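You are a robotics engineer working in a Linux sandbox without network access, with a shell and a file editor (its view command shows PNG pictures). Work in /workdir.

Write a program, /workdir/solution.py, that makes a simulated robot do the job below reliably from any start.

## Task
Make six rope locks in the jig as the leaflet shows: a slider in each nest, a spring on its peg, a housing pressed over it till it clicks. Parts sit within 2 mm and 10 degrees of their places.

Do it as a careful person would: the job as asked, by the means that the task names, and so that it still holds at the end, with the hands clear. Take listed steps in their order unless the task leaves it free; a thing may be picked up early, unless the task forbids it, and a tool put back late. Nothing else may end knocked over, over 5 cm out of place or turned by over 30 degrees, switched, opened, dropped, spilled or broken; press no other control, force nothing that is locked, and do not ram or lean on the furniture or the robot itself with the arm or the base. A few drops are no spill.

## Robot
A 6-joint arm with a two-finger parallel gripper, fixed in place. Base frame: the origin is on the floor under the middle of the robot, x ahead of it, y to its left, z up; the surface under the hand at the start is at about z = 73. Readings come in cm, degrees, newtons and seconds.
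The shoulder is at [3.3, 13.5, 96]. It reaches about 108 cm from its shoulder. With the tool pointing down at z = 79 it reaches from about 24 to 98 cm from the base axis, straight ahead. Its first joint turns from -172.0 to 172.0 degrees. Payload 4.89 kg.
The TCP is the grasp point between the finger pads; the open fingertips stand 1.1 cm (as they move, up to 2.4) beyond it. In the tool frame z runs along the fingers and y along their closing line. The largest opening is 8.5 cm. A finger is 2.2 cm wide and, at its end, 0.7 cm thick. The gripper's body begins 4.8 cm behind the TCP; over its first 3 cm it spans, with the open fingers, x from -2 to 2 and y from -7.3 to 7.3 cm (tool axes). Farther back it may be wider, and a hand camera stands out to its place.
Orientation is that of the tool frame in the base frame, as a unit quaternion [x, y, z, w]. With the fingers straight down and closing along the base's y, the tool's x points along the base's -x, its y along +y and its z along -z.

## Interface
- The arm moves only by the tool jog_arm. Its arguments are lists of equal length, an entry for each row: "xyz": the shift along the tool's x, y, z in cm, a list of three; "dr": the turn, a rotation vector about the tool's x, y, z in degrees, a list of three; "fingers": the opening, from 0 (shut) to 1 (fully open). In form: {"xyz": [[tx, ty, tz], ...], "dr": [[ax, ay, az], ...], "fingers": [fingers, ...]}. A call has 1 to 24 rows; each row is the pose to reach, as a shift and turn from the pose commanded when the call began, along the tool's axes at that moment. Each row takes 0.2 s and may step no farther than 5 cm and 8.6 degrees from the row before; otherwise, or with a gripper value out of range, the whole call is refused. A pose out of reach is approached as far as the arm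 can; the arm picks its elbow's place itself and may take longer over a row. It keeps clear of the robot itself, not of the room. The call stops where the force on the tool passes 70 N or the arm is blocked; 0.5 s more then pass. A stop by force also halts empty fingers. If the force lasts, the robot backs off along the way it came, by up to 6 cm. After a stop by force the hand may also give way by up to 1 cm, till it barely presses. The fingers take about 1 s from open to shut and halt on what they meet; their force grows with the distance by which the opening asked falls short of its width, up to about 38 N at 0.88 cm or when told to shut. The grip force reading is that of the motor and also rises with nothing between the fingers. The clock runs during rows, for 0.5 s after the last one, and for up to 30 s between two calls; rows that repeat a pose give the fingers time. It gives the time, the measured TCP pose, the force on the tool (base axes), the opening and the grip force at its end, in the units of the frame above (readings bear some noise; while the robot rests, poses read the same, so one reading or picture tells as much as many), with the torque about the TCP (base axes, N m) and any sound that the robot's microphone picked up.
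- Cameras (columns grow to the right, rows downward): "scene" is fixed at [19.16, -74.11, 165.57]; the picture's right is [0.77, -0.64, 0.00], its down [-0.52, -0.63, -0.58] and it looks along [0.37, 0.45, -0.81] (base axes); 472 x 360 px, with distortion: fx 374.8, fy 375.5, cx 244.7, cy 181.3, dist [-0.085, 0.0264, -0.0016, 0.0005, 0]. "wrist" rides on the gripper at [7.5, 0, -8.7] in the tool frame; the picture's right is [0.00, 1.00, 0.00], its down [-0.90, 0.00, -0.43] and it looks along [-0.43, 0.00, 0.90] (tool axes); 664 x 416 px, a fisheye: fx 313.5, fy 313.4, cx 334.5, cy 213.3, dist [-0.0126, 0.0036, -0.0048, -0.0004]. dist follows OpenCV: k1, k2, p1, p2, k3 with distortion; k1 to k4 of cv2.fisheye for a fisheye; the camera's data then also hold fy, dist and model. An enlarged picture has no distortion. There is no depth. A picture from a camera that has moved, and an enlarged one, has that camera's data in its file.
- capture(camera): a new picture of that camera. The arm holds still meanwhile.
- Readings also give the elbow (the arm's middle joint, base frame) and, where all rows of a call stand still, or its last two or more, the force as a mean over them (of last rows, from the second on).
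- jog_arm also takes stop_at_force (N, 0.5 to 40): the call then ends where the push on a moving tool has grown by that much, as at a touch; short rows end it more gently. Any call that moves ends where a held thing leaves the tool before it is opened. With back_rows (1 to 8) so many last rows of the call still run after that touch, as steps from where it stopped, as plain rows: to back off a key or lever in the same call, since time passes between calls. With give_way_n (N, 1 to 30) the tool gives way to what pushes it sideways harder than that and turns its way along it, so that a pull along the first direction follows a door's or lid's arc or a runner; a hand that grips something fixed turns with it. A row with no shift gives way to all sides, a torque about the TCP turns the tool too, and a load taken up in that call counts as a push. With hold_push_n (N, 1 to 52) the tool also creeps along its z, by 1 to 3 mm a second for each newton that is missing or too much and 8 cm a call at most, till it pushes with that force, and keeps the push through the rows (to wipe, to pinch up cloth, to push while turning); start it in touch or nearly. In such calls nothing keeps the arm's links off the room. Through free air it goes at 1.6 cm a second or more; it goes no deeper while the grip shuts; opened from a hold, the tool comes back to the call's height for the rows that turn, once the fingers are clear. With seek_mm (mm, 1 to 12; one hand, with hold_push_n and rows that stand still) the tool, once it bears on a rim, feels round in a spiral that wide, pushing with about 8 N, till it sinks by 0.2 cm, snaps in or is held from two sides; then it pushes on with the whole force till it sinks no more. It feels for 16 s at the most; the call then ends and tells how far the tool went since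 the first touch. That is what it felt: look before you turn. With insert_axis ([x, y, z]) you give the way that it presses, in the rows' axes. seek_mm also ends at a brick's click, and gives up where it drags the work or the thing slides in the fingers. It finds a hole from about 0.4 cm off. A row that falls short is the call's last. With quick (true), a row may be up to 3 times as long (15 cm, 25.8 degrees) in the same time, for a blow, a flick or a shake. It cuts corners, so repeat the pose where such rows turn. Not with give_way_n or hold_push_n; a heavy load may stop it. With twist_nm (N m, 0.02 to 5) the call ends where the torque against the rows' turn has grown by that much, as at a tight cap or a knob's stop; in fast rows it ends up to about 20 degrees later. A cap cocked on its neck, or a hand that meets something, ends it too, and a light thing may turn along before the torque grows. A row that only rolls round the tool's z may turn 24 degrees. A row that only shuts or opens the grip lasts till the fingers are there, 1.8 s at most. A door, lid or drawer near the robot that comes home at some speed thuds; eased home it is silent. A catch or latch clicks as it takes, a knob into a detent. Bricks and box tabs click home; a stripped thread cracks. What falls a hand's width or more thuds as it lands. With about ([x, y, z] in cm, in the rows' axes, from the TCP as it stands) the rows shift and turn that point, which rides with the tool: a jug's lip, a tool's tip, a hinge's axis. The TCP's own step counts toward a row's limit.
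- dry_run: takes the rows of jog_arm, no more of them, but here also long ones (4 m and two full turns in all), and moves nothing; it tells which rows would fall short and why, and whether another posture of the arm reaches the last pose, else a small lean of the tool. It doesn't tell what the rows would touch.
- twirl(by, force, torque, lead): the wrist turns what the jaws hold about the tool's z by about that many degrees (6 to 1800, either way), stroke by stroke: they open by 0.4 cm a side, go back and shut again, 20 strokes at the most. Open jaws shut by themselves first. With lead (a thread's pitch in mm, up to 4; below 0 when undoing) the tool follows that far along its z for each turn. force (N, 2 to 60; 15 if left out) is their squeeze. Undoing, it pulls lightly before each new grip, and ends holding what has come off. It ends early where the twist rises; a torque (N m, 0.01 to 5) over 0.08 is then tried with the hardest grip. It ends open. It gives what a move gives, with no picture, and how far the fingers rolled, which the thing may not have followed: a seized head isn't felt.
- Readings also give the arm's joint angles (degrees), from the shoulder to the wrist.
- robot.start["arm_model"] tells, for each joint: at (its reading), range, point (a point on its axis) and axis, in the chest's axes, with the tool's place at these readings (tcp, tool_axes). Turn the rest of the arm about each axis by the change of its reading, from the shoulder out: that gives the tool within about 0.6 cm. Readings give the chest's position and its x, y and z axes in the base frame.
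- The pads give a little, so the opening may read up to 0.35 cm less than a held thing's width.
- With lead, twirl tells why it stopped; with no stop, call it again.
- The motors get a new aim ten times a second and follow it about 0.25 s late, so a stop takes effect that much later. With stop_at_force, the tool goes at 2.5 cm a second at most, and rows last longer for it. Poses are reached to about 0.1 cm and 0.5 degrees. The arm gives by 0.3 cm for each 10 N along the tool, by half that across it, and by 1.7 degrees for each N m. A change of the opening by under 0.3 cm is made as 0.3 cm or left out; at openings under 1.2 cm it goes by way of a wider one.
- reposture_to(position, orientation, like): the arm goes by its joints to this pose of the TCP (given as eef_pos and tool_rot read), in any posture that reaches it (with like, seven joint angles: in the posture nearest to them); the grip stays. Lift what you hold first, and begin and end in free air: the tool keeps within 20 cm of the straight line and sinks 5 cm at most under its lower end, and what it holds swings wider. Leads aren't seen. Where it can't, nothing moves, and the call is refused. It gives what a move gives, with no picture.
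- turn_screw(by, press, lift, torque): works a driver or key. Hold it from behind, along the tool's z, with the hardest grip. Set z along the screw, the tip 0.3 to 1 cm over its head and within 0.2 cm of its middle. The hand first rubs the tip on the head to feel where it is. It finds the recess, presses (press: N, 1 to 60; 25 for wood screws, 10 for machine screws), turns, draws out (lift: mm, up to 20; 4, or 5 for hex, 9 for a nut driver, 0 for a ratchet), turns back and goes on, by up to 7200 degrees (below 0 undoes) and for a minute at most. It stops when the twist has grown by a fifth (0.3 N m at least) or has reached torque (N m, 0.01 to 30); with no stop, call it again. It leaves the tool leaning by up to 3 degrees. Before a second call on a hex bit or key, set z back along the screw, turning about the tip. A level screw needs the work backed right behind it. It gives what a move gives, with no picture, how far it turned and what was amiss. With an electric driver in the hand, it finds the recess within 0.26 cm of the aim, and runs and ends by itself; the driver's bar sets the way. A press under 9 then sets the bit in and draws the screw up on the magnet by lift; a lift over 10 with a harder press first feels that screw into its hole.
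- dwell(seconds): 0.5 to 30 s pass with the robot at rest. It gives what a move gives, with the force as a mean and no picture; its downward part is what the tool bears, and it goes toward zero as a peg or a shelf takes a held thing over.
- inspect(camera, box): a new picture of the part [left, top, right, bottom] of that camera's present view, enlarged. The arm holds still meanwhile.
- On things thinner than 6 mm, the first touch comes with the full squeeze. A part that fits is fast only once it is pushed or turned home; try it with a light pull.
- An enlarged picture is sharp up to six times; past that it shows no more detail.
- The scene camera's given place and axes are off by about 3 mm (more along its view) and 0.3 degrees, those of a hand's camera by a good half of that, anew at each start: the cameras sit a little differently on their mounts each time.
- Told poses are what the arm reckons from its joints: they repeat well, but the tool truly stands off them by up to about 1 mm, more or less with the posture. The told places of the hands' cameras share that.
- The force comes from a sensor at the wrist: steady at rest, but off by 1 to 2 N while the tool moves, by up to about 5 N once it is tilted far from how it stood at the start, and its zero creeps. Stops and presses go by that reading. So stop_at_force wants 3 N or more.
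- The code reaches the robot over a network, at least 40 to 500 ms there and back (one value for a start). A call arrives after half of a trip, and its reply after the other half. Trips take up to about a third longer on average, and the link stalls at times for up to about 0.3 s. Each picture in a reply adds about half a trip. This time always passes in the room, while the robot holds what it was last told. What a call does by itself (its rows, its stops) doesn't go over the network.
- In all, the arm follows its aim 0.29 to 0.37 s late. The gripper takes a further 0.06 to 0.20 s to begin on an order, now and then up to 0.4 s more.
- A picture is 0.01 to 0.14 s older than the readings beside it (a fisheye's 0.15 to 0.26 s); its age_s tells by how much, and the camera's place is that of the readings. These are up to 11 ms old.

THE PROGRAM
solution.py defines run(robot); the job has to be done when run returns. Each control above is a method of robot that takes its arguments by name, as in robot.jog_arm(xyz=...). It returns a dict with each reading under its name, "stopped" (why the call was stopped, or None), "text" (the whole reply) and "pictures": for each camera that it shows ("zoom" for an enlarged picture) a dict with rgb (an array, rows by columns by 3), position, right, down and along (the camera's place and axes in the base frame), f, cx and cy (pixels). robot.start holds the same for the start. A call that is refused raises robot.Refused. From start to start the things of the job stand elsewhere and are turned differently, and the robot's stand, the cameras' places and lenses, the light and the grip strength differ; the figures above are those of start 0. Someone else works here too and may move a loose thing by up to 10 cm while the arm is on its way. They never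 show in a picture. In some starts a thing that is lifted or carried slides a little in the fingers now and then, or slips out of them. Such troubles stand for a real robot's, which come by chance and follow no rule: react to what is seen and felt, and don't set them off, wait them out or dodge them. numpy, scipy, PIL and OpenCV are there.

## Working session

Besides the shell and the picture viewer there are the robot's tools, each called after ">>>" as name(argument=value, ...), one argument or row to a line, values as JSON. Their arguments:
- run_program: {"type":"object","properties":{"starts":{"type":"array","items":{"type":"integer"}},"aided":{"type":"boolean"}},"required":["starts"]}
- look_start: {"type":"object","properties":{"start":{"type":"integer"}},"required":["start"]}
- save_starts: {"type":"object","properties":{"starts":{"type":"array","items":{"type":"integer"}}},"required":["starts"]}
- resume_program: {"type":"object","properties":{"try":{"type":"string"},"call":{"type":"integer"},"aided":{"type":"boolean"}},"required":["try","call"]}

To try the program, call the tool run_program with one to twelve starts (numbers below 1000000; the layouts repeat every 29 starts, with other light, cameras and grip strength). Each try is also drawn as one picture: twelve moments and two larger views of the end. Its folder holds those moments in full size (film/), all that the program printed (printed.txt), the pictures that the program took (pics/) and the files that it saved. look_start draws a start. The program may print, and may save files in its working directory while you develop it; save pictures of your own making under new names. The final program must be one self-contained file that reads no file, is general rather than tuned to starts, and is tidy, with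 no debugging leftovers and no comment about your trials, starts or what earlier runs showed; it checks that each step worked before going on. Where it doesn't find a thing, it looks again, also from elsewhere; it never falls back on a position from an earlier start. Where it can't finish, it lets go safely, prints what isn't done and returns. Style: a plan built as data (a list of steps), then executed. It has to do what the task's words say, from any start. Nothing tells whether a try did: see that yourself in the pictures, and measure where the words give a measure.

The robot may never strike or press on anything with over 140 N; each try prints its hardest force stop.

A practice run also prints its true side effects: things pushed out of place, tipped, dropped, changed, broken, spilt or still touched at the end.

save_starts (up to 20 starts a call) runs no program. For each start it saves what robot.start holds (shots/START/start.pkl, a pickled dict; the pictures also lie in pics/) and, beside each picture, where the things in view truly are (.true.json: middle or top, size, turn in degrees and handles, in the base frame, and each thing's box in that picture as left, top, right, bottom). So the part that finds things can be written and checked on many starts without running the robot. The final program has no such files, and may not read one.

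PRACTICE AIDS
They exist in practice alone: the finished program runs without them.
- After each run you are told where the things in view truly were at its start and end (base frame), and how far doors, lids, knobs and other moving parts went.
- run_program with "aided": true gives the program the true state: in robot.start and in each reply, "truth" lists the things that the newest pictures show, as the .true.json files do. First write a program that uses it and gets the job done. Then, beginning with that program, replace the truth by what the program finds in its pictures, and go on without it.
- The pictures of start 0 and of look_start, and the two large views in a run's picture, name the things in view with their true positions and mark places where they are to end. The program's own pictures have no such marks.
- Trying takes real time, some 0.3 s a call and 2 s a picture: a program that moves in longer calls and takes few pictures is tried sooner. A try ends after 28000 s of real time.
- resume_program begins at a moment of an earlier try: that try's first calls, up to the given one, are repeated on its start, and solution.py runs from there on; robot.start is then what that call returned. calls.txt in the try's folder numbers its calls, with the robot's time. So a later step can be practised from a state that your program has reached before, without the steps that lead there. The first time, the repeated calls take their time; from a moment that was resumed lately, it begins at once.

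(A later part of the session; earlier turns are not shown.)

```bash
cd /workdir; cat src/60_job.py
```

```text
# ---------------------------------------------------------------- the job

CARRYING_HEIGHT = 5.6
INNER_SPOTS = [(u, 8) for u in range(-36, 37, 18)] + [(u, -13) for u in range(36, -37, -18)]
OUTER_SPOTS = [(-52, 10), (-52, -12), (-40, -30), (-20, -31), (0, -31), (20, -31), (40, -30), (52, -12), (52, 10)]


@dataclass(frozen=True)
class Fitting:
    """How a kind of part goes on.

    Over its seat: the height where it may first touch, and that below which it has entered.
    Then the push in N with which it is lowered, and the steps of the search along and across it.
    """
    entry: float
    entered: float
    push: float
    stride: tuple


FITTINGS = {SLIDER: Fitting(0.8, 0.4, 14.0, (0.12, 0.06)),
            SPRING: Fitting(1.2, 0.4, 3.5, (0.08, 0.08)),
            HOUSING: Fitting(2.65, 0.9, 5.0, (0.25, 0.07))}
SEARCH = [(0, 0), (0, 0), (0, 1), (0, -1), (1, 0), (-1, 0), (1, 1), (-1, -1), (1, -1), (-1, 1)]


class Job:
    """The robot's skills. `load` is the part in the hand and its grasp; `doubts` are places to look at again."""

    def __init__(self, robot):
        self.arm, scene = Arm(robot), robot.start["pictures"]["scene"]
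        middle = scene["position"] + scene["along"] * (TABLE_GUESS - scene["position"][2]) / scene["along"][2]
        self.scene = shift(*middle) @ turn("z", heading(middle - self.arm.kinematics.base) - 90)
        self.bench, self.overview, self.jig_views = Bench(self.scene), None, []
        self.load, self.doubts, self.failed, self.suspicions = None, [], [], []

    # ---- moving and looking

    def planner(self, *without):
        return Planner(self.bench, self.arm, [part for part in self.bench.parts if part not in without], self.failed)

    def move(self, poses, opening=None, **options):
        stopped = self.arm.follow(poses, opening, **options)
        if stopped:
            self.doubts.append(self.arm.pose[:3, 3])
            raise Setback(f"the move ended early: {stopped}")

    def creep(self, *poses, opening=None):
        """A short move near things, which ends at a touch."""
        self.move(poses, opening, pace=0.5, stop_at_force=8)

    def feel(self, pose, force):
        """Go slowly toward the pose until it is reached or something is in the way; how far the tool stays above it."""
        self.arm.follow([pose], pace=0.15, stop_at_force=force)
        if self.load:
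            self.check_load()
        return self.arm.pose[2, 3] - pose[2, 3]

    def held_points(self):
        return place(self.load[1].hold, self.load[0].shape.hull[::3]) if self.load else np.zeros((0, 3))

    def travel(self, goal, opening=None):
        width = self.arm.width if self.load else max(self.arm.width, opening or 0)
        self.move(self.planner().way(goal, width, self.held_points()), opening)
        if self.load:
            self.check_load()

    def look(self, point, half):
        return self.arm.look(point, half, [place(self.arm.pose, self.held_points())] if self.load else [])

    def tour(self, stations, distance, half, **options):
        """Pictures of the points, each from its bearing."""
        views = []
        for point, bearing in stations:
            pose = self.planner().vantage(point, distance, bearing, **options)
            if pose is not None:
                self.travel(pose, None if self.load else FULL_OPENING)
                views.append(self.look(point, half))
        return views

    # ---- finding things

    def find_jig(self):
        """Find the jig from above the middle of the scene camera's picture, then measure it and the hand's camera."""
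        self.move([self.arm.kinematics.lifted(self.arm.aim, TABLE_GUESS + 36)])
        for aside, bearing in ((0, 0), (-20, 20), (20, -20)):
            guess = self.scene @ shift(x=aside)
            self.bench = Bench(guess)
            for view in self.tour([(guess[:3, 3], bearing)], 52, 34):
                edges, self.overview = EdgeMap(view, TABLE_GUESS + 1.4, 0.25), view
                rough = max((edges.match(JIG, guess @ turn("z", yaw), 22, 200) for yaw in range(-90, 90, 2)),
                            key=lambda match: match[0])[1]
                found = fit([view], JIG, rough, slack(1, 0.01, 0.1, 5), (0.5, 0.3, 0.2))
                note('jig',found.score) #DEV
                if found.score > 0.3:
                    return self.measure_jig(found.pose)
        raise Setback("the jig is not in sight")

    def measure_jig(self, jig):
        self.bench, middle = Bench(jig), jig[:3, 3] + 1.4 * UP
        self.bench.keep_off_leaflet()
        views = self.tour([(middle, 0)], 27, 9.5, tilts=(25, 10))
        views += self.tour([(middle, bearing) for bearing in (85, 0, -85, -160)], 18, 9.5)
        jig, self.arm.correction = calibrate(views, jig)
        scores = [fit([view], NEST_WALLS, jig, slack(0.01, 0.01, 0.01, 0.01), (0.06,)).score for view in views]
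        note('cal',np.round(scores,2),jig[:3,3],self.arm.correction[:3,3]) #DEV
        if len(views) < 3 or np.median(scores) < 0.4:
            self.arm.correction = np.eye(4)
            raise Setback("the pictures of the jig do not agree")
        self.overview.pose = self.overview.told @ self.arm.correction
        self.bench, self.jig_views = Bench(jig), views
        self.bench.keep_off_leaflet()

    def survey(self, spots, bearing=0.0):
        return self.tour([(place(self.bench.jig, [u, v, 1]), bearing) for u, v in spots], 37, 14)

    def complete(self):
        return sum(part.score > 0.5 for part in self.bench.parts) == len(STACK) * len(NESTS)

    def find_parts(self):
        views = self.survey(INNER_SPOTS)
        self.bench = Bench(self.bench.jig)
        self.bench.find_fixtures([self.overview] + views)
        self.bench.study(self.jig_views + views)
        if not self.complete():
            self.bench.study(self.survey(OUTER_SPOTS) + views)
        note('parts',self) #DEV

    def look_again(self, point, distance=26, half=11):
        point = np.r_[point[:2], self.bench.table + 1]
        self.bench.review(self.tour([(point, -40), (point, 40)], distance, half))
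        self.audit([nest for nest in range(len(NESTS))
                    if np.linalg.norm((self.bench.seat(SLIDER, nest)[:3, 3] - point)[:2]) < 3.5])

    def audit(self, nests):
        """Check what sits in the nests. A part counts as gone only if it shows from none of three sides."""
        middle, readings = raised(self.bench.jig, 3)[:3, 3], {nest: [] for nest in nests}
        square = wrapped(heading(self.bench.jig[:3, 1]) - heading(middle - self.arm.kinematics.base))
        for bearing in (0, 30, -30):
            pose = self.planner().vantage(middle, 25, square + bearing, (20, 30, 40)) if readings else None
            if pose is None:
                continue
            self.travel(pose, None if self.load else FULL_OPENING)
            for nest in list(readings):
                seen = self.bench.read_nest(self.look(self.bench.seat(SPRING, nest)[:3, 3], 3.5), nest)
                readings[nest].append(seen)
                if [part.proud for part in seen] == [part.proud for part in self.bench.stack(nest)]:
                    del readings[nest]
        for nest, seen in readings.items():
            if seen:
                self.bench.parts = [part for part in self.bench.parts if part.nest != nest] + max(seen, key=len)

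    def search(self, shape, around):
        """Look for a missing part: near the given place, then over the whole table from changing sides."""
        near = np.array(INNER_SPOTS + OUTER_SPOTS)
        near = near[np.argsort(np.linalg.norm(near - place(self.bench.to_jig, around)[:2], axis=1))]
        for spots, bearing in ((near[:4], 0), (INNER_SPOTS, 30), (OUTER_SPOTS, 0), (INNER_SPOTS, -50)):
            if not self.bench.loose(shape):
                self.bench.study(self.survey(spots, bearing))
        if not self.bench.loose(shape):
            raise Setback(f"no loose {shape.name} is in sight")

    # ---- taking and leaving

    def check_load(self):
        if self.arm.width < 0.3:
            self.doubts.append(self.arm.pose[:3, 3])
            self.load = None
            raise Setback("the part has left the fingers")

    def take(self, part, choose):
        """Take the part with the grasp that `choose` picks, after a close look from just above it."""
        looked = False
        for _ in range(4):
            grasp = choose(self.planner(part), part)
            if grasp is None:
                self.doubts.append(part.centre)
                raise Setback(f"there is no way to take the {part.shape.name}")
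            distance, angle = gap(grasp.standoff, self.arm.aim)
            if looked and distance < 1.5 and angle < 14:
                break
            self.travel(grasp.standoff, grasp.opening)
            view, looked = self.look(part.centre, 5), True
            if not self.bench.refit(part, view):
                self.failed.append(grasp.tool)
                self.doubts.append(part.centre)
                raise Setback(f"the {part.shape.name} is not as it was seen before")
            for other in self.bench.loose():
                if other is not part and apart(other.pose, part.pose) < 4.5:
                    self.bench.refit(other, view)
        self.grasp(part, grasp)
        return grasp

    def grasp(self, part, grasp):
        self.failed.append(grasp.tool)
        self.doubts.append(part.centre)
        self.creep(grasp.standoff, grasp.tool @ shift(z=-0.6), opening=grasp.opening)
        lying_spring = part.shape is SPRING and not part.standing
        self.feel(raised(grasp.tool, -0.15 * lying_spring), 3 if lying_spring else 4)
        if gap(self.arm.pose, grasp.tool)[0] > 0.35:
            raise Setback("the fingers met something on their way down")
        by_the_ends = lying_spring and grasp.width > 1.5
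        self.arm.grip(grasp.width - 0.45 if by_the_ends else 0.0)
        note('grip',part.shape.name,self.arm.width,grasp.width,(inverse(grasp.tool)@self.arm.pose)[:3,3]) #DEV
        if not max(0.4, 0.7 * grasp.width) < self.arm.width < grasp.width + 0.35:
            self.arm.grip(max(grasp.opening, self.arm.width + 0.6))
            raise Setback(f"the fingers did not close on the {part.shape.name}")
        grasp.hold = shift(*(inverse(self.arm.pose) @ grasp.tool)[:3, 3] * [1, 0, 1]) @ grasp.hold
        self.bench.parts.remove(part)
        self.load = part, grasp
        self.creep(raised(self.arm.aim, 3.0))
        self.check_load()
        self.failed.pop()
        self.doubts.pop()

    def let_go(self, opening):
        part, grasp = self.load
        self.arm.grip(opening)
        self.load = None
        self.bench.parts.append(part)
        self.creep(self.arm.aim @ shift(z=-STANDOFF))

    def set_down(self):
        """Put the held part on the spot that its grasp names, on some free spot, or else back."""
        part, grasp = self.load
        goal, grasp.goal = grasp.goal, None
        if goal is None:
            goal = self.planner().parking(part.shape, grasp)
        if goal is None:
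            goal = grasp.tool @ grasp.hold
        tool = goal @ inverse(grasp.hold)
        self.travel(raised(tool, 3.0))
        if not self.arm.follow([raised(tool, 0.7)], pace=0.5, stop_at_force=4):
            self.feel(raised(tool, -0.9), 3)
        above = self.arm.pose[2, 3] - tool[2, 3]
        note('set',part.shape.name,above) #DEV
        if abs(above) > 0.3:
            self.doubts.append(goal[:3, 3])
        if above > 1.0:
            raise Setback("the spot is not free")
        part.pose, part.score = goal, 0.7
        self.let_go(grasp.opening)

    def relocate(self, part, depth=0):
        """Move a part to a free spot; a neighbour that is in the way goes first."""
        if depth < 2 and self.planner(part).moving_grasp(part) is None:
            neighbour = self.blocker(part.centre, [part], lambda planner: planner.moving_grasp(part) is not None)
            if neighbour is not None:
                return self.relocate(neighbour, depth + 1)
        self.take(part, Planner.cramped_grasp)
        self.set_down()

    def blocker(self, point, gone, works):
        """The loose part near the point that must go before `works` holds, or None."""
        near = sorted((part for part in self.bench.loose() if part not in gone),
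                      key=lambda part: np.linalg.norm(part.centre - point))[:4]
        near = [part for part in near if np.linalg.norm(part.centre - point) < 15]
        return next((part for k, part in enumerate(near) if works(self.planner(*gone, *near[:k + 1]))), None)

    def clear_jig(self):
        """Move away the parts that would be hemmed in once the nests are full."""
        locks = [Part(HOUSING, self.bench.seat(HOUSING, nest)) for nest in range(len(NESTS))]
        for _ in range(12):
            among_locks = Planner(self.bench, self.arm, locks, [])
            hemmed = [part for part in self.bench.loose()
                      if min(apart(part.pose, lock.pose) for lock in locks) < 7 and not among_locks.top_grasp(part)]
            if not hemmed:
                return
            self.relocate(next((part for part in hemmed if self.planner(part).raising_grasp(part)), hemmed[0]))
        raise Setback("parts still lie about the nests")

    # ---- fitting

    def suspect(self, reason, point=None):
        """Break off for what a picture suggests, unless that has been looked into twice for this part."""
        if self.suspicions.count(reason) < 2:
            self.suspicions.append(reason)
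            self.doubts += [] if point is None else [point]
            raise Setback(reason)

    def check_hold(self):
        """Look whether the part still lies in the fingers as it was taken."""
        part, grasp = self.load
        pose = self.arm.pose @ grasp.hold
        view = self.arm.look(pose[:3, 3], 3.0)
        self.record(view,'check_hold',pose[:3,3]) #DEV
        if part.shape is SPRING:
            fits = [find_coil(view, pose, span, view.free) for span in (0.1, 0.8)]
        else:
            fits = [fit([view], part.shape, pose @ shift(x=along), slack(0.2, 0.001, 0.5, 0.5))
                    for along in (0, -0.3, 0.3, -0.6, 0.6)]
        found = best_of(fits) if best_of(fits).score > fits[0].score + 0.07 else fits[0]
        note('hold',part.shape.name,fits[0].score,best_of(fits).score,(inverse(self.arm.pose)@found.pose)[:3,3]-grasp.hold[:3,3]) #DEV
        if apart(found.pose, pose) > 0.22:
            self.suspect(f"the {part.shape.name} has slid in the fingers")

    def sight_seat(self, shape, nest):
        """The part's seat as it shows from here, which leaves out most errors of the arm and the camera."""
        seat = self.bench.seat(shape, nest)
        view = self.look(self.bench.seat(SLIDER, nest)[:3, 3], 3.5)
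        if shape is SLIDER:
            base = self.bench.jig @ shift(*NESTS[nest])
            found = self.bench.fit([view], NEST, base, slack(0.15, 0.001, 0.001, 0.5))
        else:
            base, found = self.bench.seat(SLIDER, nest), self.bench.fit_seated(view, SLIDER, nest)
        note('seat',shape.name,found.score,found.share,(inverse(base)@found.pose)[:3,3]) #DEV
        if found.score < 0.55 or apart(found.pose, base) > 0.35:
            self.suspect("the nest does not look as it should", seat[:3, 3])
            return seat
        if shape is HOUSING and not self.bench.shows_spring(view, found.pose):
            self.suspect("the spring does not show on its peg", seat[:3, 3])
        return found.pose @ inverse(base) @ seat

    def nearer_way(self, seat, hold):
        """From the seat to the tool, for that way round of the part which turns the wrist less."""
        ways = [turn("y", yaw) @ inverse(hold) for yaw in (0, 180)]
        return min(ways, key=lambda way: abs(self.arm.kinematics.posture(seat @ way)[5]))

    def insert(self, nest):
        """Bring the held part down onto its seat, feeling sideways where it catches."""
        part, grasp = self.load
        fitting, seat = FITTINGS[part.shape], self.bench.seat(part.shape, nest)
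        way, clear = self.nearer_way(seat, grasp.hold), self.bench.table + CARRYING_HEIGHT - part.shape.bottom(seat)
        self.travel(raised(seat @ way, clear) @ shift(x=-3))
        seat = self.sight_seat(part.shape, nest)
        self.creep(raised(seat @ way, clear))
        self.check_hold()
        for along, across in np.array(SEARCH) * fitting.stride:
            tool = seat @ shift(x=along, z=across) @ way
            self.creep(raised(tool, fitting.entry + 0.45))
            above = self.feel(raised(tool, -0.1), fitting.push) - 0.1
            note('ins',part.shape.name,along,across,above,(inverse(seat)@self.arm.pose@grasp.hold)[:3,3][[0,2]],self.arm.force) #DEV
            if above < fitting.entered:
                return tool
            self.arm.follow([raised(self.arm.aim, fitting.entry + 0.45 - above)], pace=0.5)
        self.doubts.append(seat[:3, 3])
        raise Setback(f"the {part.shape.name} does not go on")

    def press_home(self, tool):
        """Push in small steps until the housing is heard to snap; tells whether it did."""
        rest = self.arm.force[2]
        for depth in np.arange(0.3, 3.5, 0.3):
            if self.arm.clicked or self.arm.force[2] - rest > 50:
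                break
            self.arm.follow([raised(tool, -depth)], pace=0.15)
        note('press',self.arm.force[2]-rest,self.arm.pose[2,3]-tool[2,3],self.arm.clicked) #DEV
        self.arm.follow([raised(tool, min(0.05, self.arm.pose[2, 3] - tool[2, 3] + 0.1))], pace=0.5)
        return self.arm.clicked

    def push_down(self, housing):
        """Press a housing that stands proud with the shut fingers. If it is caught on the slider, it counts as loose."""
        seat = self.bench.seat(HOUSING, housing.nest)
        tool = seat @ self.nearer_way(seat, shift(z=tip_length(0) + HOUSING.half[1]) @ turn("x", -90))
        self.travel(raised(tool, 4.0), 0.0)
        self.arm.clicked = False
        if self.feel(raised(tool, -0.1), FITTINGS[HOUSING].push) - 0.1 > FITTINGS[HOUSING].entered:
            housing.nest, housing.proud = None, False
        elif self.press_home(tool):
            housing.pose, housing.proud = seat, False
        else:
            self.doubts.append(housing.centre)
        self.creep(raised(tool, 4.0))

    def verify(self, part):
        """Whether a picture from here shows the part on its seat."""
        view = self.look(part.centre, 3.5)
        if part.shape is SPRING:
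            return self.bench.shows_spring(view, self.bench.fit_seated(view, SLIDER, part.nest).pose)
        found = self.bench.fit_seated(view, part.shape, part.nest)
        note('verify',part.shape.name,found.score,found.share,(inverse(part.pose)@found.pose)[:3,3]) #DEV
        return found.score > 0.6

    def ready_part(self, shape, nest):
        """A part of this kind that can be taken from above and fitted, once all that hinders is moved."""
        seat = self.bench.seat(shape, nest)
        for _ in range(8):
            self.search(shape, self.arm.pose[:3, 3])
            parts = sorted(self.bench.loose(shape), key=lambda part: (part.score < 0.5, apart(part.pose, seat)))
            ready = next((part for part in parts if self.planner(part).top_grasp(part)), None)
            stack = self.bench.stack(nest) + [ready]
            if not self.planner(*stack).admits_fitting(shape, seat):
                hindrance = self.blocker(seat[:3, 3], stack, lambda planner: planner.admits_fitting(shape, seat))
                if hindrance is not None:
                    self.relocate(hindrance)
                    continue
            if ready is not None:
                return ready
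            self.relocate(next((part for part in parts if self.planner(part).raising_grasp(part)), parts[0]))
        raise Setback(f"no {shape.name} could be made ready")

    def add_part(self, shape, nest):
        part = self.ready_part(shape, nest)
        self.take(part, Planner.top_grasp)
        self.arm.clicked = False
        tool = self.insert(nest)
        part.proud = shape is HOUSING and not self.press_home(tool)
        part.pose, part.nest, self.suspicions = self.bench.seat(shape, nest), nest, []
        self.let_go(thickness(shape) + 1.0)
        if not part.proud and not self.verify(part):
            self.doubts.append(part.centre)
            raise Setback(f"the {shape.name} does not show on its seat")

    def fit_part(self, shape, nest):
        """See to it that the nest holds this part, and those that go under it."""
        for missing in STACK[len(self.bench.stack(nest)):STACK.index(shape) + 1]:
            self.add_part(missing, nest)
        if self.bench.stack(nest)[-1].proud:
            self.push_down(self.bench.stack(nest)[-1])
        if not self.bench.holds(shape, nest):
            raise Setback(f"the {shape.name} has not clicked")

    def check_locks(self):
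        self.audit(range(len(NESTS)))
        for nest in range(len(NESTS)):
            self.fit_part(HOUSING, nest)

    # ---- recovery and ending

    def recover(self):
        """Back off, look again at all that is in doubt, and set down what is in the hand."""
        if self.load or self.doubts:
            self.arm.follow([raised(self.arm.pose, 3.0)], pace=0.5, stop_at_force=15)
        if self.load and self.arm.width < 0.3:
            self.load = None
        while self.load or self.doubts:
            if self.doubts:
                point = self.doubts.pop()
                self.doubts = [other for other in self.doubts if np.linalg.norm((other - point)[:2]) > 5]
                self.look_again(point)
            else:
                part = self.load[0]
                self.set_down()
                self.doubts.append(part.centre)

    def withdraw(self):
        self.travel(self.arm.kinematics.lifted(self.arm.aim, self.bench.table + 25), FULL_OPENING)


@dataclass
class Step:
    name: str
    action: callable
    arguments: tuple = ()
    vital: bool = False


def make_plan(job):
    return ([Step("find the jig", job.find_jig, vital=True),
             Step("find the parts", job.find_parts, vital=True),
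             Step("clear the jig", job.clear_jig)]
            + [Step(f"fit {shape.name} {nest + 1}", job.fit_part, (shape, nest))
               for shape in STACK for nest in range(len(NESTS))]
            + [Step("check the locks", job.check_locks), Step("take the hand away", job.withdraw)])


def attempt(job, step, tries=10):
    """Carry out a step, recovering from setbacks; tells whether it got done."""
    for _ in range(tries):
        try:
            job.recover()
            step.action(*step.arguments)
            return True
        except (Setback, job.arm.robot.Refused) as reason:
            print(f"{step.name}: {reason}")
    return False


def run(robot):
    job = Job(robot)
    for step in make_plan(job):
        if not begin(job,step): continue #DEV
        if not attempt(job, step) and step.vital:
            break
    missing = [f"{shape.name} {nest + 1}" for shape in STACK for nest in range(len(NESTS))
               if not job.bench.holds(shape, nest)]
    print("Not fitted: " + ", ".join(missing) if missing else "Six rope locks are assembled.")
```

```bash
cd /workdir; cat dev/tail.py; cat dev/sum.sh; cat dev/ed.py
```

```text
import pickle, time, sys, base64, traceback
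LOG=[]
DATA=dict(views=[],notes=[],states=[]); T0=time.time(); JOB=[]
RESUME=None
FAULTS={}
#INJECT
def _f(v):
    if isinstance(v,(float,np.floating)): return f'{v:.2f}'
    if isinstance(v,np.ndarray): return '['+' '.join(f'{x:.2f}' for x in v.ravel())+']'
    if isinstance(v,Job): return ' '.join(f'{p.shape.name[:2]}{p.score:.2f}' for p in v.bench.parts)
    return str(v)
def note(*a):
    if JOB: DATA['notes'].append(f"{time.time()-T0:4.0f}s c{JOB[0].calls} v{len(DATA['views'])-1} "+' '.join(map(_f,a)))
def _state(b): return None if b is None else (b.jig,[(s.name,p) for s,p in b.fixtures],[(p.shape.name,p.pose,p.score,p.nest) for p in b.parts])
SH={s.name:s for s in (SLIDER,SPRING,HOUSING,LEAFLET,PEG_BAR,*RACKS,JIG)}
def mkbench(state):
    jig,fx,parts=state; B=Bench(jig)
    for n,p in fx[1:]: B.add_fixture(SH[n],p)
    B.parts=[Part(SH[n],p,s,nest) for n,p,s,nest in parts]; return B
def begin(job,step):
    global RESUME
    if RESUME:
        if step.name!=RESUME['step']: return False
        job.bench=mkbench(RESUME['state']); job.arm.correction=RESUME['corr']; RESUME=None
    if FAULTS.get('stop')==step.name: FAULTS['stopped']=1
    if FAULTS.get('stopped') and step.name not in FAULTS.get('also',()): return False
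    note('step',step.name)
    DATA['states'].append(dict(step=step.name,call=JOB[0].calls,state=_state(job.bench),corr=job.arm.correction.copy()))
    return True
class Spy:
    def __init__(s,robot): s._r=robot; s.start=robot.start; s.Refused=robot.Refused; s.calls=0
    def __getattr__(s,k):
        f=getattr(s._r,k)
        def g(**a):
            s.calls+=1; r=f(**a)
            if r.get('truth'): DATA.setdefault('truth',[]).append((s.calls,r['truth']))
            if k=='jog_arm':
                DATA.setdefault('moves',[]).append((s.calls,r['t'],r['eef_pos'],r['tool_rot'],r['grip_width'],r['contact_force'],r['stopped']))
                t=r['text'].lower()
                for w in ('thud','crack'):
                    if w in t: note('SOUND',t[max(0,t.index(w)-30):t.index(w)+40].replace('\n',' '))
            return r
        return g
def record(self,v,tag,point):
    DATA['views'].append(dict(tag=tag,call=JOB[0].calls,tool=self.arm.pose,width=self.arm.width,corr=self.arm.correction.copy(),point=np.array(point),free=np.packbits(v.free),state=_state(self.bench),load=self.load and (self.load[0].shape.name,self.load[1].hold)))
Job.record=record
_look=Job.look
def look(self,point,half):
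    v=_look(self,point,half); self.record(v,sys._getframe(1).f_code.co_name,point)
    return v
Job.look=look
_run=run
def run(robot):
    global print, T0
    robot=Spy(robot); JOB[:]=[robot]; DATA.clear(); DATA.update(views=[],notes=[],states=[]); T0=time.time(); import builtins
    def print(*a): note('PRINT',*a)
    try: _run(robot)
    except Exception: note('CRASH',traceback.format_exc()); raise
    finally:
        pickle.dump(DATA,open('log.pkl','wb')); open('notes.txt','w').write('\n'.join(DATA['notes'])+'\n')
        builtins.print(sum('PRINT' in n for n in DATA['notes'])-1,'setbacks;',DATA['notes'][-1])
#!/bin/bash
for r in "$@"; do echo "== $r"; grep -E "PRINT|SOUND|CRASH" /workdir/runs/$r/notes.txt | sed 's/; the commanded.*//; s/the move ended early: stopped in//; s/PRINT //' | awk '{k=$0; sub(/^ *[0-9]+s c[0-9]+ v[0-9]+ /,"",k); if(k==p){n++}else{if(n)print "      x"n" more"; n=0; print substr($0,1,140)}; p=k}' | head -${N:-16}; done
def sub(f,a,b):
    f='/workdir/src/'+{'H':'00_head','S':'10_shapes','V':'20_vision','A':'30_arm','B':'40_bench','P':'50_planner','J':'60_job'}[f]+'.py'
    s=open(f).read(); assert s.count(a)==1,(f,a,s.count(a)); open(f,'w').write(s.replace(a,b))
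```

>>> run_program(
  starts=[4,5,9,10,11,12,13,14],
  aided=true,
)

```text
start 4: the program ran to its end; ended at 2289 s after 793 calls; force stops 0; side effects: none; picture: runs/021_start4/film.png
truly, at the start (base frame, cm): rope lock slider middle [47.1, -50.7, 74.3], turned -96.0 degrees; rope lock spring middle [73.6, -63.5, 74.0], turned 108.0 degrees; rope lock slider middle [46.1, -61.9, 74.3], turned 40.0 degrees; rope lock spring middle [47.2, -73.2, 74.0], turned 65.0 degrees; rope lock slider middle [66.6, -47.5, 74.3], turned 83.0 degrees; rope lock spring middle [66.6, -65.5, 74.0], turned 156.0 degrees; rope lock slider middle [67.4, -39.3, 74.3], turned 160.0 degrees; rope lock spring middle [43.9, -55.0, 74.0], turned -78.0 degrees; rope lock slider middle [59.1, -43.8, 75.3], turned -20.0 degrees; rope lock spring middle [71.6, -63.8, 74.0], turned 31.0 degrees; rope lock slider middle [75.3, -57.0, 74.3], turned 178.0 degrees; rope lock spring middle [42.0, -73.9, 74.0], turned 43.0 degrees; rope lock housing middle [58.3, -31.1, 74.6], turned -133.0 degrees; rope lock housing middle [45.7, -28.3, 73.6], turned 149.0 degrees; rope lock housing middle [38.8, -19.9, 73.6], turned -144.0 degrees; rope lock housing middle [58.1, -37.5, 74.6], turned -127.0 degrees
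truly, at the end (base frame, cm): rope lock slider middle [55.2, -40.4, 75.3], turned -90.0 degrees; rope lock spring middle [55.2, -27.5, 76.4], turned 102.0 degrees; rope lock slider middle [55.2, -34.0, 75.3], turned 90.0 degrees; rope lock slider middle [60.8, -34.0, 75.3], turned 90.0 degrees; rope lock slider middle [60.8, -27.6, 75.3], turned -90.0 degrees; rope lock slider middle [55.2, -27.6, 75.3], turned 90.0 degrees; rope lock housing middle [35.0, -34.0, 73.6], turned -90.0 degrees; rope lock housing middle [45.7, -28.3, 73.6], turned 149.0 degrees; rope lock housing middle [38.8, -19.9, 73.6], turned -144.0 degrees; rope lock housing middle [60.8, -40.4, 76.3], turned 90.0 degrees; rope lock housing middle [70.4, 1.8, 73.6], turned -15.0 degrees; rope lock housing middle [69.9, -31.5, 73.6], turned 6.0 degrees; housing rack middle [58.0, -11.5, 73.9], turned -90.0 degrees; slider rack middle [58.0, -56.5, 73.9], turned -90.0 degrees
60 setbacks; 1671s c793 v253 PRINT Not fitted: housing 2, housing 3, housing 4, housing 5, housing 6

start 5: the program ran to its end; ended at 1221 s after 528 calls; force stops 0; side effects: none; picture: runs/021_start5/film.png
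truly, at the start (base frame, cm): rope lock slider middle [51.8, -25.0, 74.3], turned 113.0 degrees; rope lock spring middle [55.2, -60.6, 74.0], turned 91.0 degrees; rope lock slider middle [70.5, -35.0, 73.3], turned -116.0 degrees; rope lock slider middle [79.2, -69.6, 74.3], turned 98.0 degrees; rope lock slider middle [46.3, -28.4, 74.3], turned -13.0 degrees; rope lock slider middle [75.3, -41.1, 74.3], turned 160.0 degrees; rope lock spring middle [50.5, -67.9, 74.0], turned 42.0 degrees; rope lock slider middle [78.1, -53.5, 74.3], turned -35.0 degrees; rope lock housing middle [44.7, -21.3, 73.6], turned -80.0 degrees; rope lock housing middle [43.7, -0.5, 73.6], turned -136.0 degrees; rope lock housing middle [59.8, 4.5, 73.6], turned 25.0 degrees; rope lock housing middle [75.9, -33.5, 73.6], turned 47.0 degrees; rope lock housing middle [62.4, -20.2, 74.6], turned -83.0 degrees; rope lock housing middle [45.1, -11.6, 73.6], turned -8.0 degrees; housing rack middle [63.0, -6.5, 73.9], turned -90.0 degrees; slider rack middle [63.0, -51.5, 73.9], turned -90.0 degrees
truly, at the end (base frame, cm): rope lock slider middle [65.8, -28.9, 75.3], turned 90.0 degrees; rope lock spring middle [65.8, -22.6, 76.4], turned 93.0 degrees; rope lock slider middle [60.2, -22.6, 75.3], turned 90.0 degrees; rope lock slider middle [65.8, -22.7, 75.3], turned -90.0 degrees; rope lock spring middle [60.2, -22.6, 76.4], turned 15.0 degrees; rope lock housing middle [60.2, -29.1, 76.3], turned 90.0 degrees; rope lock housing middle [60.2, -22.6, 76.3], turned -90.0 degrees; rope lock housing middle [65.8, -22.7, 76.3], turned -90.0 degrees; rope lock housing middle [60.2, -35.4, 76.3], turned 90.0 degrees; rope lock housing middle [65.8, -35.3, 76.3], turned 90.0 degrees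; rope lock housing middle [65.8, -28.9, 76.3], turned -90.0 degrees; housing rack middle [63.0, -6.5, 73.9], turned -90.0 degrees; slider rack middle [63.0, -51.5, 73.9], turned -90.0 degrees; rope lock leaflet middle [89.7, -26.2, 86.3], turned -90.0 degrees; spring rack middle [63.0, -64.0, 73.9], turned -90.0 degrees
3 setbacks; 1188s c528 v119 PRINT Six rope locks are assembled.

start 9: the program ran to its end; ended at 1130 s after 486 calls; force stops 0; side effects: none; picture: runs/021_start9/film.png
truly, at the start (base frame, cm): rope lock slider middle [55.2, -34.4, 74.3], turned 100.0 degrees; rope lock slider middle [68.6, -32.0, 75.3], turned -141.0 degrees; rope lock slider middle [50.2, -68.1, 74.3], turned -94.0 degrees; rope lock slider middle [51.1, -46.6, 74.3], turned 73.0 degrees; rope lock slider middle [54.1, -26.0, 74.3], turned -41.0 degrees; rope lock slider middle [50.3, -37.6, 74.3], turned -154.0 degrees; rope lock housing middle [42.6, -21.3, 73.6], turned -71.0 degrees; rope lock housing middle [72.9, -17.5, 73.6], turned 133.0 degrees; rope lock housing middle [61.0, 7.5, 73.6], turned -69.0 degrees; rope lock housing middle [74.3, -10.3, 73.6], turned -112.0 degrees; rope lock housing middle [73.6, -24.5, 73.6], turned -113.0 degrees; rope lock housing middle [46.2, -30.9, 73.6], turned -109.0 degrees
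truly, at the end (base frame, cm): rope lock spring middle [65.8, -22.6, 76.4], turned -141.0 degrees; rope lock slider middle [65.8, -22.6, 75.3], turned 90.0 degrees; rope lock slider middle [60.2, -22.7, 75.3], turned -90.0 degrees; rope lock spring middle [60.2, -22.7, 76.4], turned 29.0 degrees; rope lock housing middle [65.8, -22.6, 76.3], turned 90.0 degrees; rope lock housing middle [60.2, -22.7, 76.3], turned -90.0 degrees; rope lock housing middle [60.2, -35.4, 76.3], turned 90.0 degrees; rope lock housing middle [65.8, -29.0, 76.3], turned -89.0 degrees; rope lock housing middle [60.2, -29.1, 76.3], turned -90.0 degrees; rope lock housing middle [65.8, -35.3, 76.3], turned -90.0 degrees; housing rack middle [63.0, -6.5, 73.9], turned -90.0 degrees; slider rack middle [63.0, -51.5, 73.9], turned -90.0 degrees; rope lock leaflet middle [89.1, -28.5, 86.3], turned -88.0 degrees; spring rack middle [63.0, -64.0, 73.9], turned -90.0 degrees
1 setbacks; 1118s c486 v108 PRINT Six rope locks are assembled.

start 10: the program ran to its end; ended at 1152 s after 544 calls; force stops 0; side effects: none; picture: runs/021_start10/film.png
truly, at the start (base frame, cm): rope lock slider middle [54.7, -29.5, 74.3], turned -174.0 degrees; rope lock slider middle [78.9, -41.8, 74.3], turned 94.0 degrees; rope lock slider middle [57.1, -56.1, 74.3], turned 81.0 degrees; rope lock slider middle [68.2, -37.8, 75.3], turned 150.0 degrees; rope lock slider middle [84.0, -55.4, 74.3], turned 23.0 degrees; rope lock slider middle [54.6, -35.1, 74.3], turned 136.0 degrees; rope lock housing middle [50.5, -18.9, 73.6], turned -124.0 degrees; rope lock housing middle [76.7, -32.4, 73.6], turned 75.0 degrees; rope lock housing middle [62.5, -31.2, 74.6], turned -133.0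 degrees; rope lock housing middle [57.9, -23.3, 73.6], turned -58.0 degrees; rope lock housing middle [67.5, -20.4, 74.6], turned -84.0 degrees; rope lock housing middle [79.9, -23.5, 73.6], turned -23.0 degrees
truly, at the end (base frame, cm): rope lock slider middle [70.8, -29.0, 75.3], turned -90.0 degrees; rope lock spring middle [70.8, -22.6, 76.4], turned -128.0 degrees; rope lock slider middle [65.2, -22.6, 75.3], turned 90.0 degrees; rope lock spring middle [65.2, -22.5, 76.4], turned 47.0 degrees; rope lock slider middle [70.8, -22.5, 75.3], turned 90.0 degrees; rope lock housing middle [70.8, -22.6, 76.3], turned 90.0 degrees; rope lock housing middle [65.2, -35.4, 76.3], turned -90.0 degrees; rope lock housing middle [65.2, -29.1, 76.3], turned 90.0 degrees; rope lock housing middle [70.8, -29.0, 76.3], turned 90.0 degrees; rope lock housing middle [70.8, -35.4, 76.3], turned -90.0 degrees; rope lock housing middle [65.2, -22.6, 76.3], turned -90.0 degrees; housing rack middle [68.0, -6.5, 73.9], turned -90.0 degrees; slider rack middle [68.0, -51.5, 73.9], turned -90.0 degrees; rope lock leaflet middle [95.1, -26.5, 86.3], turned -94.0 degrees; spring rack middle [68.0, -64.0, 73.9], turned -90.0 degrees
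4 setbacks; 1134s c544 v123 PRINT Six rope locks are assembled.

start 11: the program ran to its end; ended at 982 s after 457 calls; force stops 0; side effects: none; picture: runs/021_start11/film.png
truly, at the start (base frame, cm): rope lock slider middle [66.9, -28.2, 74.3], turned -68.0 degrees; rope lock spring middle [43.2, -31.6, 74.0], turned -118.0 degrees; rope lock slider middle [70.7, -67.2, 74.3], turned 60.0 degrees; rope lock spring middle [69.7, -39.7, 74.0], turned 74.0 degrees; rope lock slider middle [70.7, -27.3, 74.3], turned -106.0 degrees; rope lock spring middle [45.1, -50.4, 74.0], turned -103.0 degrees; rope lock slider middle [52.6, -57.0, 75.5], turned -164.0 degrees; rope lock slider middle [71.3, -54.7, 74.3], turned -103.0 degrees; rope lock spring middle [44.1, -39.6, 74.0], turned 16.0 degrees; rope lock slider middle [58.0, -26.9, 75.3], turned -97.0 degrees; rope lock spring middle [66.2, -34.1, 74.0], turned -95.0 degrees; rope lock housing middle [40.9, -11.0, 73.6], turned 74.0 degrees; rope lock housing middle [40.1, 0.4, 73.6], turned 4.0 degrees; rope lock housing middle [72.0, -6.1, 73.6], turned -108.0 degrees; rope lock housing middle [45.3, -21.0, 73.6], turned -161.0 degrees; rope lock housing middle [70.4, -20.5, 73.6], turned 126.0 degrees
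truly, at the end (base frame, cm): rope lock slider middle [55.2, -22.7, 75.3], turned 90.0 degrees; rope lock spring middle [60.8, -22.6, 76.4], turned 74.0 degrees; rope lock spring middle [55.2, -22.7, 76.4], turned -102.0 degrees; rope lock slider middle [60.8, -22.6, 75.3], turned -90.0 degrees; rope lock housing middle [60.8, -29.0, 76.3], turned 90.0 degrees; rope lock housing middle [60.8, -22.6, 76.3], turned -90.0 degrees; rope lock housing middle [55.2, -22.7, 76.3], turned 90.0 degrees; rope lock housing middle [60.8, -35.4, 76.3], turned 90.0 degrees; rope lock housing middle [55.2, -35.3, 76.3], turned -90.0 degrees; rope lock housing middle [55.2, -29.0, 76.3], turned -90.0 degrees; housing rack middle [58.0, -6.5, 73.9], turned -90.0 degrees; slider rack middle [57.9, -51.3, 73.9], turned -99.0 degrees; rope lock leaflet middle [85.5, -27.7, 86.3], turned -89.0 degrees; spring rack middle [58.0, -64.0, 73.9], turned -90.0 degrees
0 setbacks; 1002s c457 v103 PRINT Six rope locks are assembled.

start 12: the program ran to its end; ended at 2052 s after 988 calls; force stops 0; side effects: none; picture: runs/021_start12/film.png
truly, at the start (base frame, cm): rope lock slider middle [58.4, -62.5, 74.3], turned -75.0 degrees; rope lock slider middle [73.8, -50.6, 75.3], turned 125.0 degrees; rope lock slider middle [75.2, -56.8, 73.3], turned -120.0 degrees; rope lock slider middle [78.1, -72.6, 74.3], turned -163.0 degrees; rope lock slider middle [64.7, -68.4, 75.5], turned 35.0 degrees; rope lock slider middle [54.8, -79.9, 74.3], turned -141.0 degrees; rope lock housing middle [54.2, -47.8, 73.6], turned -157.0 degrees; rope lock housing middle [79.2, -36.7, 73.6], turned -148.0 degrees; rope lock housing middle [61.1, -50.6, 74.1], turned -104.0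 degrees; rope lock housing middle [52.0, -37.2, 73.6], turned 63.0 degrees; rope lock housing middle [61.3, -10.2, 73.6], turned 77.0 degrees; rope lock housing middle [67.2, -34.3, 74.6], turned -66.0 degrees
truly, at the end (base frame, cm): rope lock spring middle [70.8, -37.6, 76.4], turned 109.0 degrees; rope lock slider middle [65.2, -37.6, 75.3], turned 90.0 degrees; rope lock spring middle [65.2, -37.6, 76.4], turned 53.0 degrees; rope lock slider middle [70.8, -37.6, 75.3], turned 90.0 degrees; rope lock housing middle [70.8, -43.9, 76.3], turned 90.0 degrees; rope lock housing middle [65.2, -44.0, 76.3], turned -90.0 degrees; rope lock housing middle [70.8, -37.6, 76.3], turned -90.0 degrees; rope lock housing middle [65.2, -50.5, 76.3], turned 90.0 degrees; rope lock housing middle [65.2, -37.6, 76.3], turned 90.0 degrees; rope lock housing middle [70.8, -50.4, 76.3], turned 90.0 degrees; housing rack middle [68.0, -21.5, 73.9], turned -90.0 degrees; slider rack middle [68.0, -66.5, 73.9], turned -90.0 degrees; rope lock leaflet middle [95.7, -44.0, 86.3], turned -92.0 degrees; spring rack middle [68.0, -79.0, 73.9], turned -90.0 degrees
8 setbacks; 1810s c988 v161 PRINT Six rope locks are assembled.

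start 13: the program ran to its end; ended at 1475 s after 652 calls; force stops 0; side effects: none; picture: runs/021_start13/film.png
truly, at the start (base frame, cm): rope lock slider middle [63.0, -36.7, 75.3], turned -36.0 degrees; rope lock slider middle [45.7, -61.4, 74.3], turned 57.0 degrees; rope lock slider middle [51.1, -38.1, 74.3], turned 113.0 degrees; rope lock slider middle [72.1, -37.3, 73.3], turned 49.0 degrees; rope lock slider middle [68.2, -47.7, 73.3], turned -173.0 degrees; rope lock slider middle [55.8, -46.9, 74.3], turned 178.0 degrees; rope lock housing middle [70.3, -32.0, 74.1], turned -119.0 degrees; rope lock housing middle [49.2, -24.6, 73.6], turned 90.0 degrees; rope lock housing middle [39.8, -16.2, 73.6], turned 88.0 degrees; rope lock housing middle [54.5, -31.8, 73.6], turned -30.0 degrees; rope lock housing middle [62.8, -25.7, 74.6], turned -115.0 degrees; rope lock housing middle [58.7, -22.6, 74.7], turned -100.0 degrees; slider rack middle [63.0, -56.5, 73.9], turned -90.0 degrees
truly, at the end (base frame, cm): rope lock slider middle [65.8, -27.7, 75.3], turned -90.0 degrees; rope lock spring middle [60.2, -27.6, 76.4], turned 123.0 degrees; rope lock slider middle [60.2, -27.6, 75.3], turned -90.0 degrees; rope lock spring middle [65.8, -27.6, 76.4], turned 119.0 degrees; rope lock housing middle [65.8, -40.4, 76.3], turned 90.0 degrees; rope lock housing middle [60.2, -27.6, 76.3], turned -90.0 degrees; rope lock housing middle [60.2, -33.9, 76.3], turned -90.0 degrees; rope lock housing middle [60.2, -40.4, 76.3], turned 90.0 degrees; rope lock housing middle [65.8, -27.7, 76.3], turned 90.0 degrees; rope lock housing middle [65.8, -34.0, 76.3], turned 90.0 degrees; rope lock leaflet middle [86.6, -33.1, 86.3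], turned -91.0 degrees; housing rack middle [63.0, -11.5, 73.9], turned -90.0 degrees; slider rack middle [63.0, -56.5, 73.9], turned -90.0 degrees; spring rack middle [65.3, -67.8, 73.9], turned -90.0 degrees
6 setbacks; 1382s c652 v135 PRINT Six rope locks are assembled.

start 14: the program ran to its end; ended at 1478 s after 639 calls; force stops 0; side effects: none; picture: runs/021_start14/film.png
truly, at the start (base frame, cm): rope lock slider middle [51.8, -45.2, 74.3], turned 160.0 degrees; rope lock slider middle [63.4, -37.2, 75.3], turned -41.0 degrees; rope lock spring middle [69.7, -63.6, 75.2], turned -45.0 degrees; rope lock slider middle [72.3, -69.9, 74.3], turned -37.0 degrees; rope lock spring middle [59.4, -68.1, 74.0], turned -153.0 degrees; rope lock slider middle [72.2, -32.9, 74.3], turned 12.0 degrees; rope lock spring middle [54.8, -40.0, 74.0], turned 115.0 degrees; rope lock slider middle [76.7, -21.7, 74.3], turned -13.0 degrees; rope lock spring middle [68.6, -69.7, 74.0], turned -119.0 degrees; rope lock slider middle [47.6, -59.6, 74.3], turned 28.0 degrees; rope lock spring middle [75.6, -62.5, 74.0], turned 25.0 degrees; rope lock housing middle [64.7, 0.0, 74.8], turned -90.0 degrees; rope lock housing middle [72.5, -23.1, 73.6], turned -91.0 degrees; rope lock housing middle [61.7, -17.5, 74.6], turned -41.0 degrees; rope lock housing middle [36.9, -23.8, 73.6], turned -76.0 degrees; rope lock housing middle [54.9, -21.7, 73.6], turned -76.0 degrees
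truly, at the end (base frame, cm): rope lock spring middle [60.2, -22.6, 76.4], turned -71.0 degrees; rope lock slider middle [65.8, -22.7, 75.3], turned -90.0 degrees; rope lock slider middle [60.2, -22.7, 75.3], turned -90.0 degrees; rope lock spring middle [65.8, -22.7, 76.4], turned -153.0 degrees; rope lock slider middle [65.8, -29.1, 75.3], turned -90.0 degrees; rope lock housing middle [60.2, -35.3, 76.3], turned 90.0 degrees; rope lock housing middle [65.8, -35.5, 76.3], turned 90.0 degrees; rope lock housing middle [65.8, -22.7, 76.3], turned -90.0 degrees; rope lock housing middle [60.2, -22.7, 76.3], turned 90.0 degrees; rope lock housing middle [65.8, -29.1, 76.3], turned 90.0 degrees; rope lock housing middle [60.2, -29.0, 76.3], turned -90.0 degrees; slider rack middle [60.8, -51.1, 73.9], turned -103.0 degrees; housing rack middle [62.2, -5.4, 73.9], turned -89.0 degrees; rope lock leaflet middle [91.5, -27.4, 86.3], turned -91.0 degrees; spring rack middle [63.0, -64.0, 73.9], turned -90.0 degrees
6 setbacks; 1481s c639 v162 PRINT Six rope locks are assembled.
```

```bash
cd /workdir/dev; N=30 bash sum.sh 021_start4 021_start5 021_start9 021_start10 021_start12 021_start13 021_start14
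```

```text
== 021_start4
 713s c304 v73 fit housing 2: the move ended early: the pose is out of reach
      x9 more
 869s c374 v93 fit housing 3: the move ended early: the pose is out of reach
      x9 more
1025s c444 v113 fit housing 4: the move ended early: the pose is out of reach
      x9 more
1180s c514 v133 fit housing 5: the move ended early: the pose is out of reach
      x9 more
1327s c584 v153 fit housing 6: the move ended early: the pose is out of reach
      x9 more
1474s c661 v179 check the locks: the move ended early: the pose is out of reach
      x9 more
1671s c793 v253 Not fitted: housing 2, housing 3, housing 4, housing 5, housing 6
== 021_start5
 610s c248 v61 fit spring 5:  row 21: the held thing left the tool
 664s c275 v68 fit spring 6:  row 10: the held thing left the tool
1060s c465 v101 fit housing 6:  row 12: the held thing left the tool
1188s c528 v119 Six rope locks are assembled.
== 021_start9
 844s c356 v83 fit housing 4:  row 7: the held thing left the tool
1118s c486 v108 Six rope locks are assembled.
== 021_start10
 179s c36 v16 clear the jig: the housing is not as it was seen before
 503s c209 v53 fit spring 2:  row 8: the held thing left the tool
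 524s c220 v56 fit spring 2:  row 6: the held thing left the tool
 921s c430 v99 fit housing 4: the housing has slid in the fingers
1134s c544 v123 Six rope locks are assembled.
== 021_start12
 348s c120 v30 fit slider 3: the slider has slid in the fingers
 416s c160 v39 fit slider 4: the slider is not as it was seen before
1110s c542 v105 fit housing 4: no housing could be made ready
      x3 more
1582s c846 v133 fit housing 4:  row 4: the held thing left the tool
1747s c944 v148 fit housing 6:  row 5: the held thing left the tool
1810s c988 v161 Six rope locks are assembled.
== 021_start13
 534s c198 v42 fit slider 5:  row 7: the held thing left the tool
 638s c254 v54 fit spring 1:  row 5: the held thing left the tool
 658s c266 v57 fit spring 1:  row 9: the held thing left the tool
 807s c346 v75 fit spring 4:  row 6: the held thing left the tool
1079s c488 v102 fit housing 3:  row 8: the held thing left the tool
1126s c511 v107 fit housing 3:  row 11: the force on the tool changed by as much as was asked
1382s c652 v135 Six rope locks are assembled.
== 021_start14
 465s c155 v43 fit slider 4: the slider has slid in the fingers
 552s c200 v54 fit slider 6: the slider is not as it was seen before
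      x3 more
1351s c564 v144 fit housing 5:  row 7: the held thing left the tool
1481s c639 v162 Six rope locks are assembled.
```

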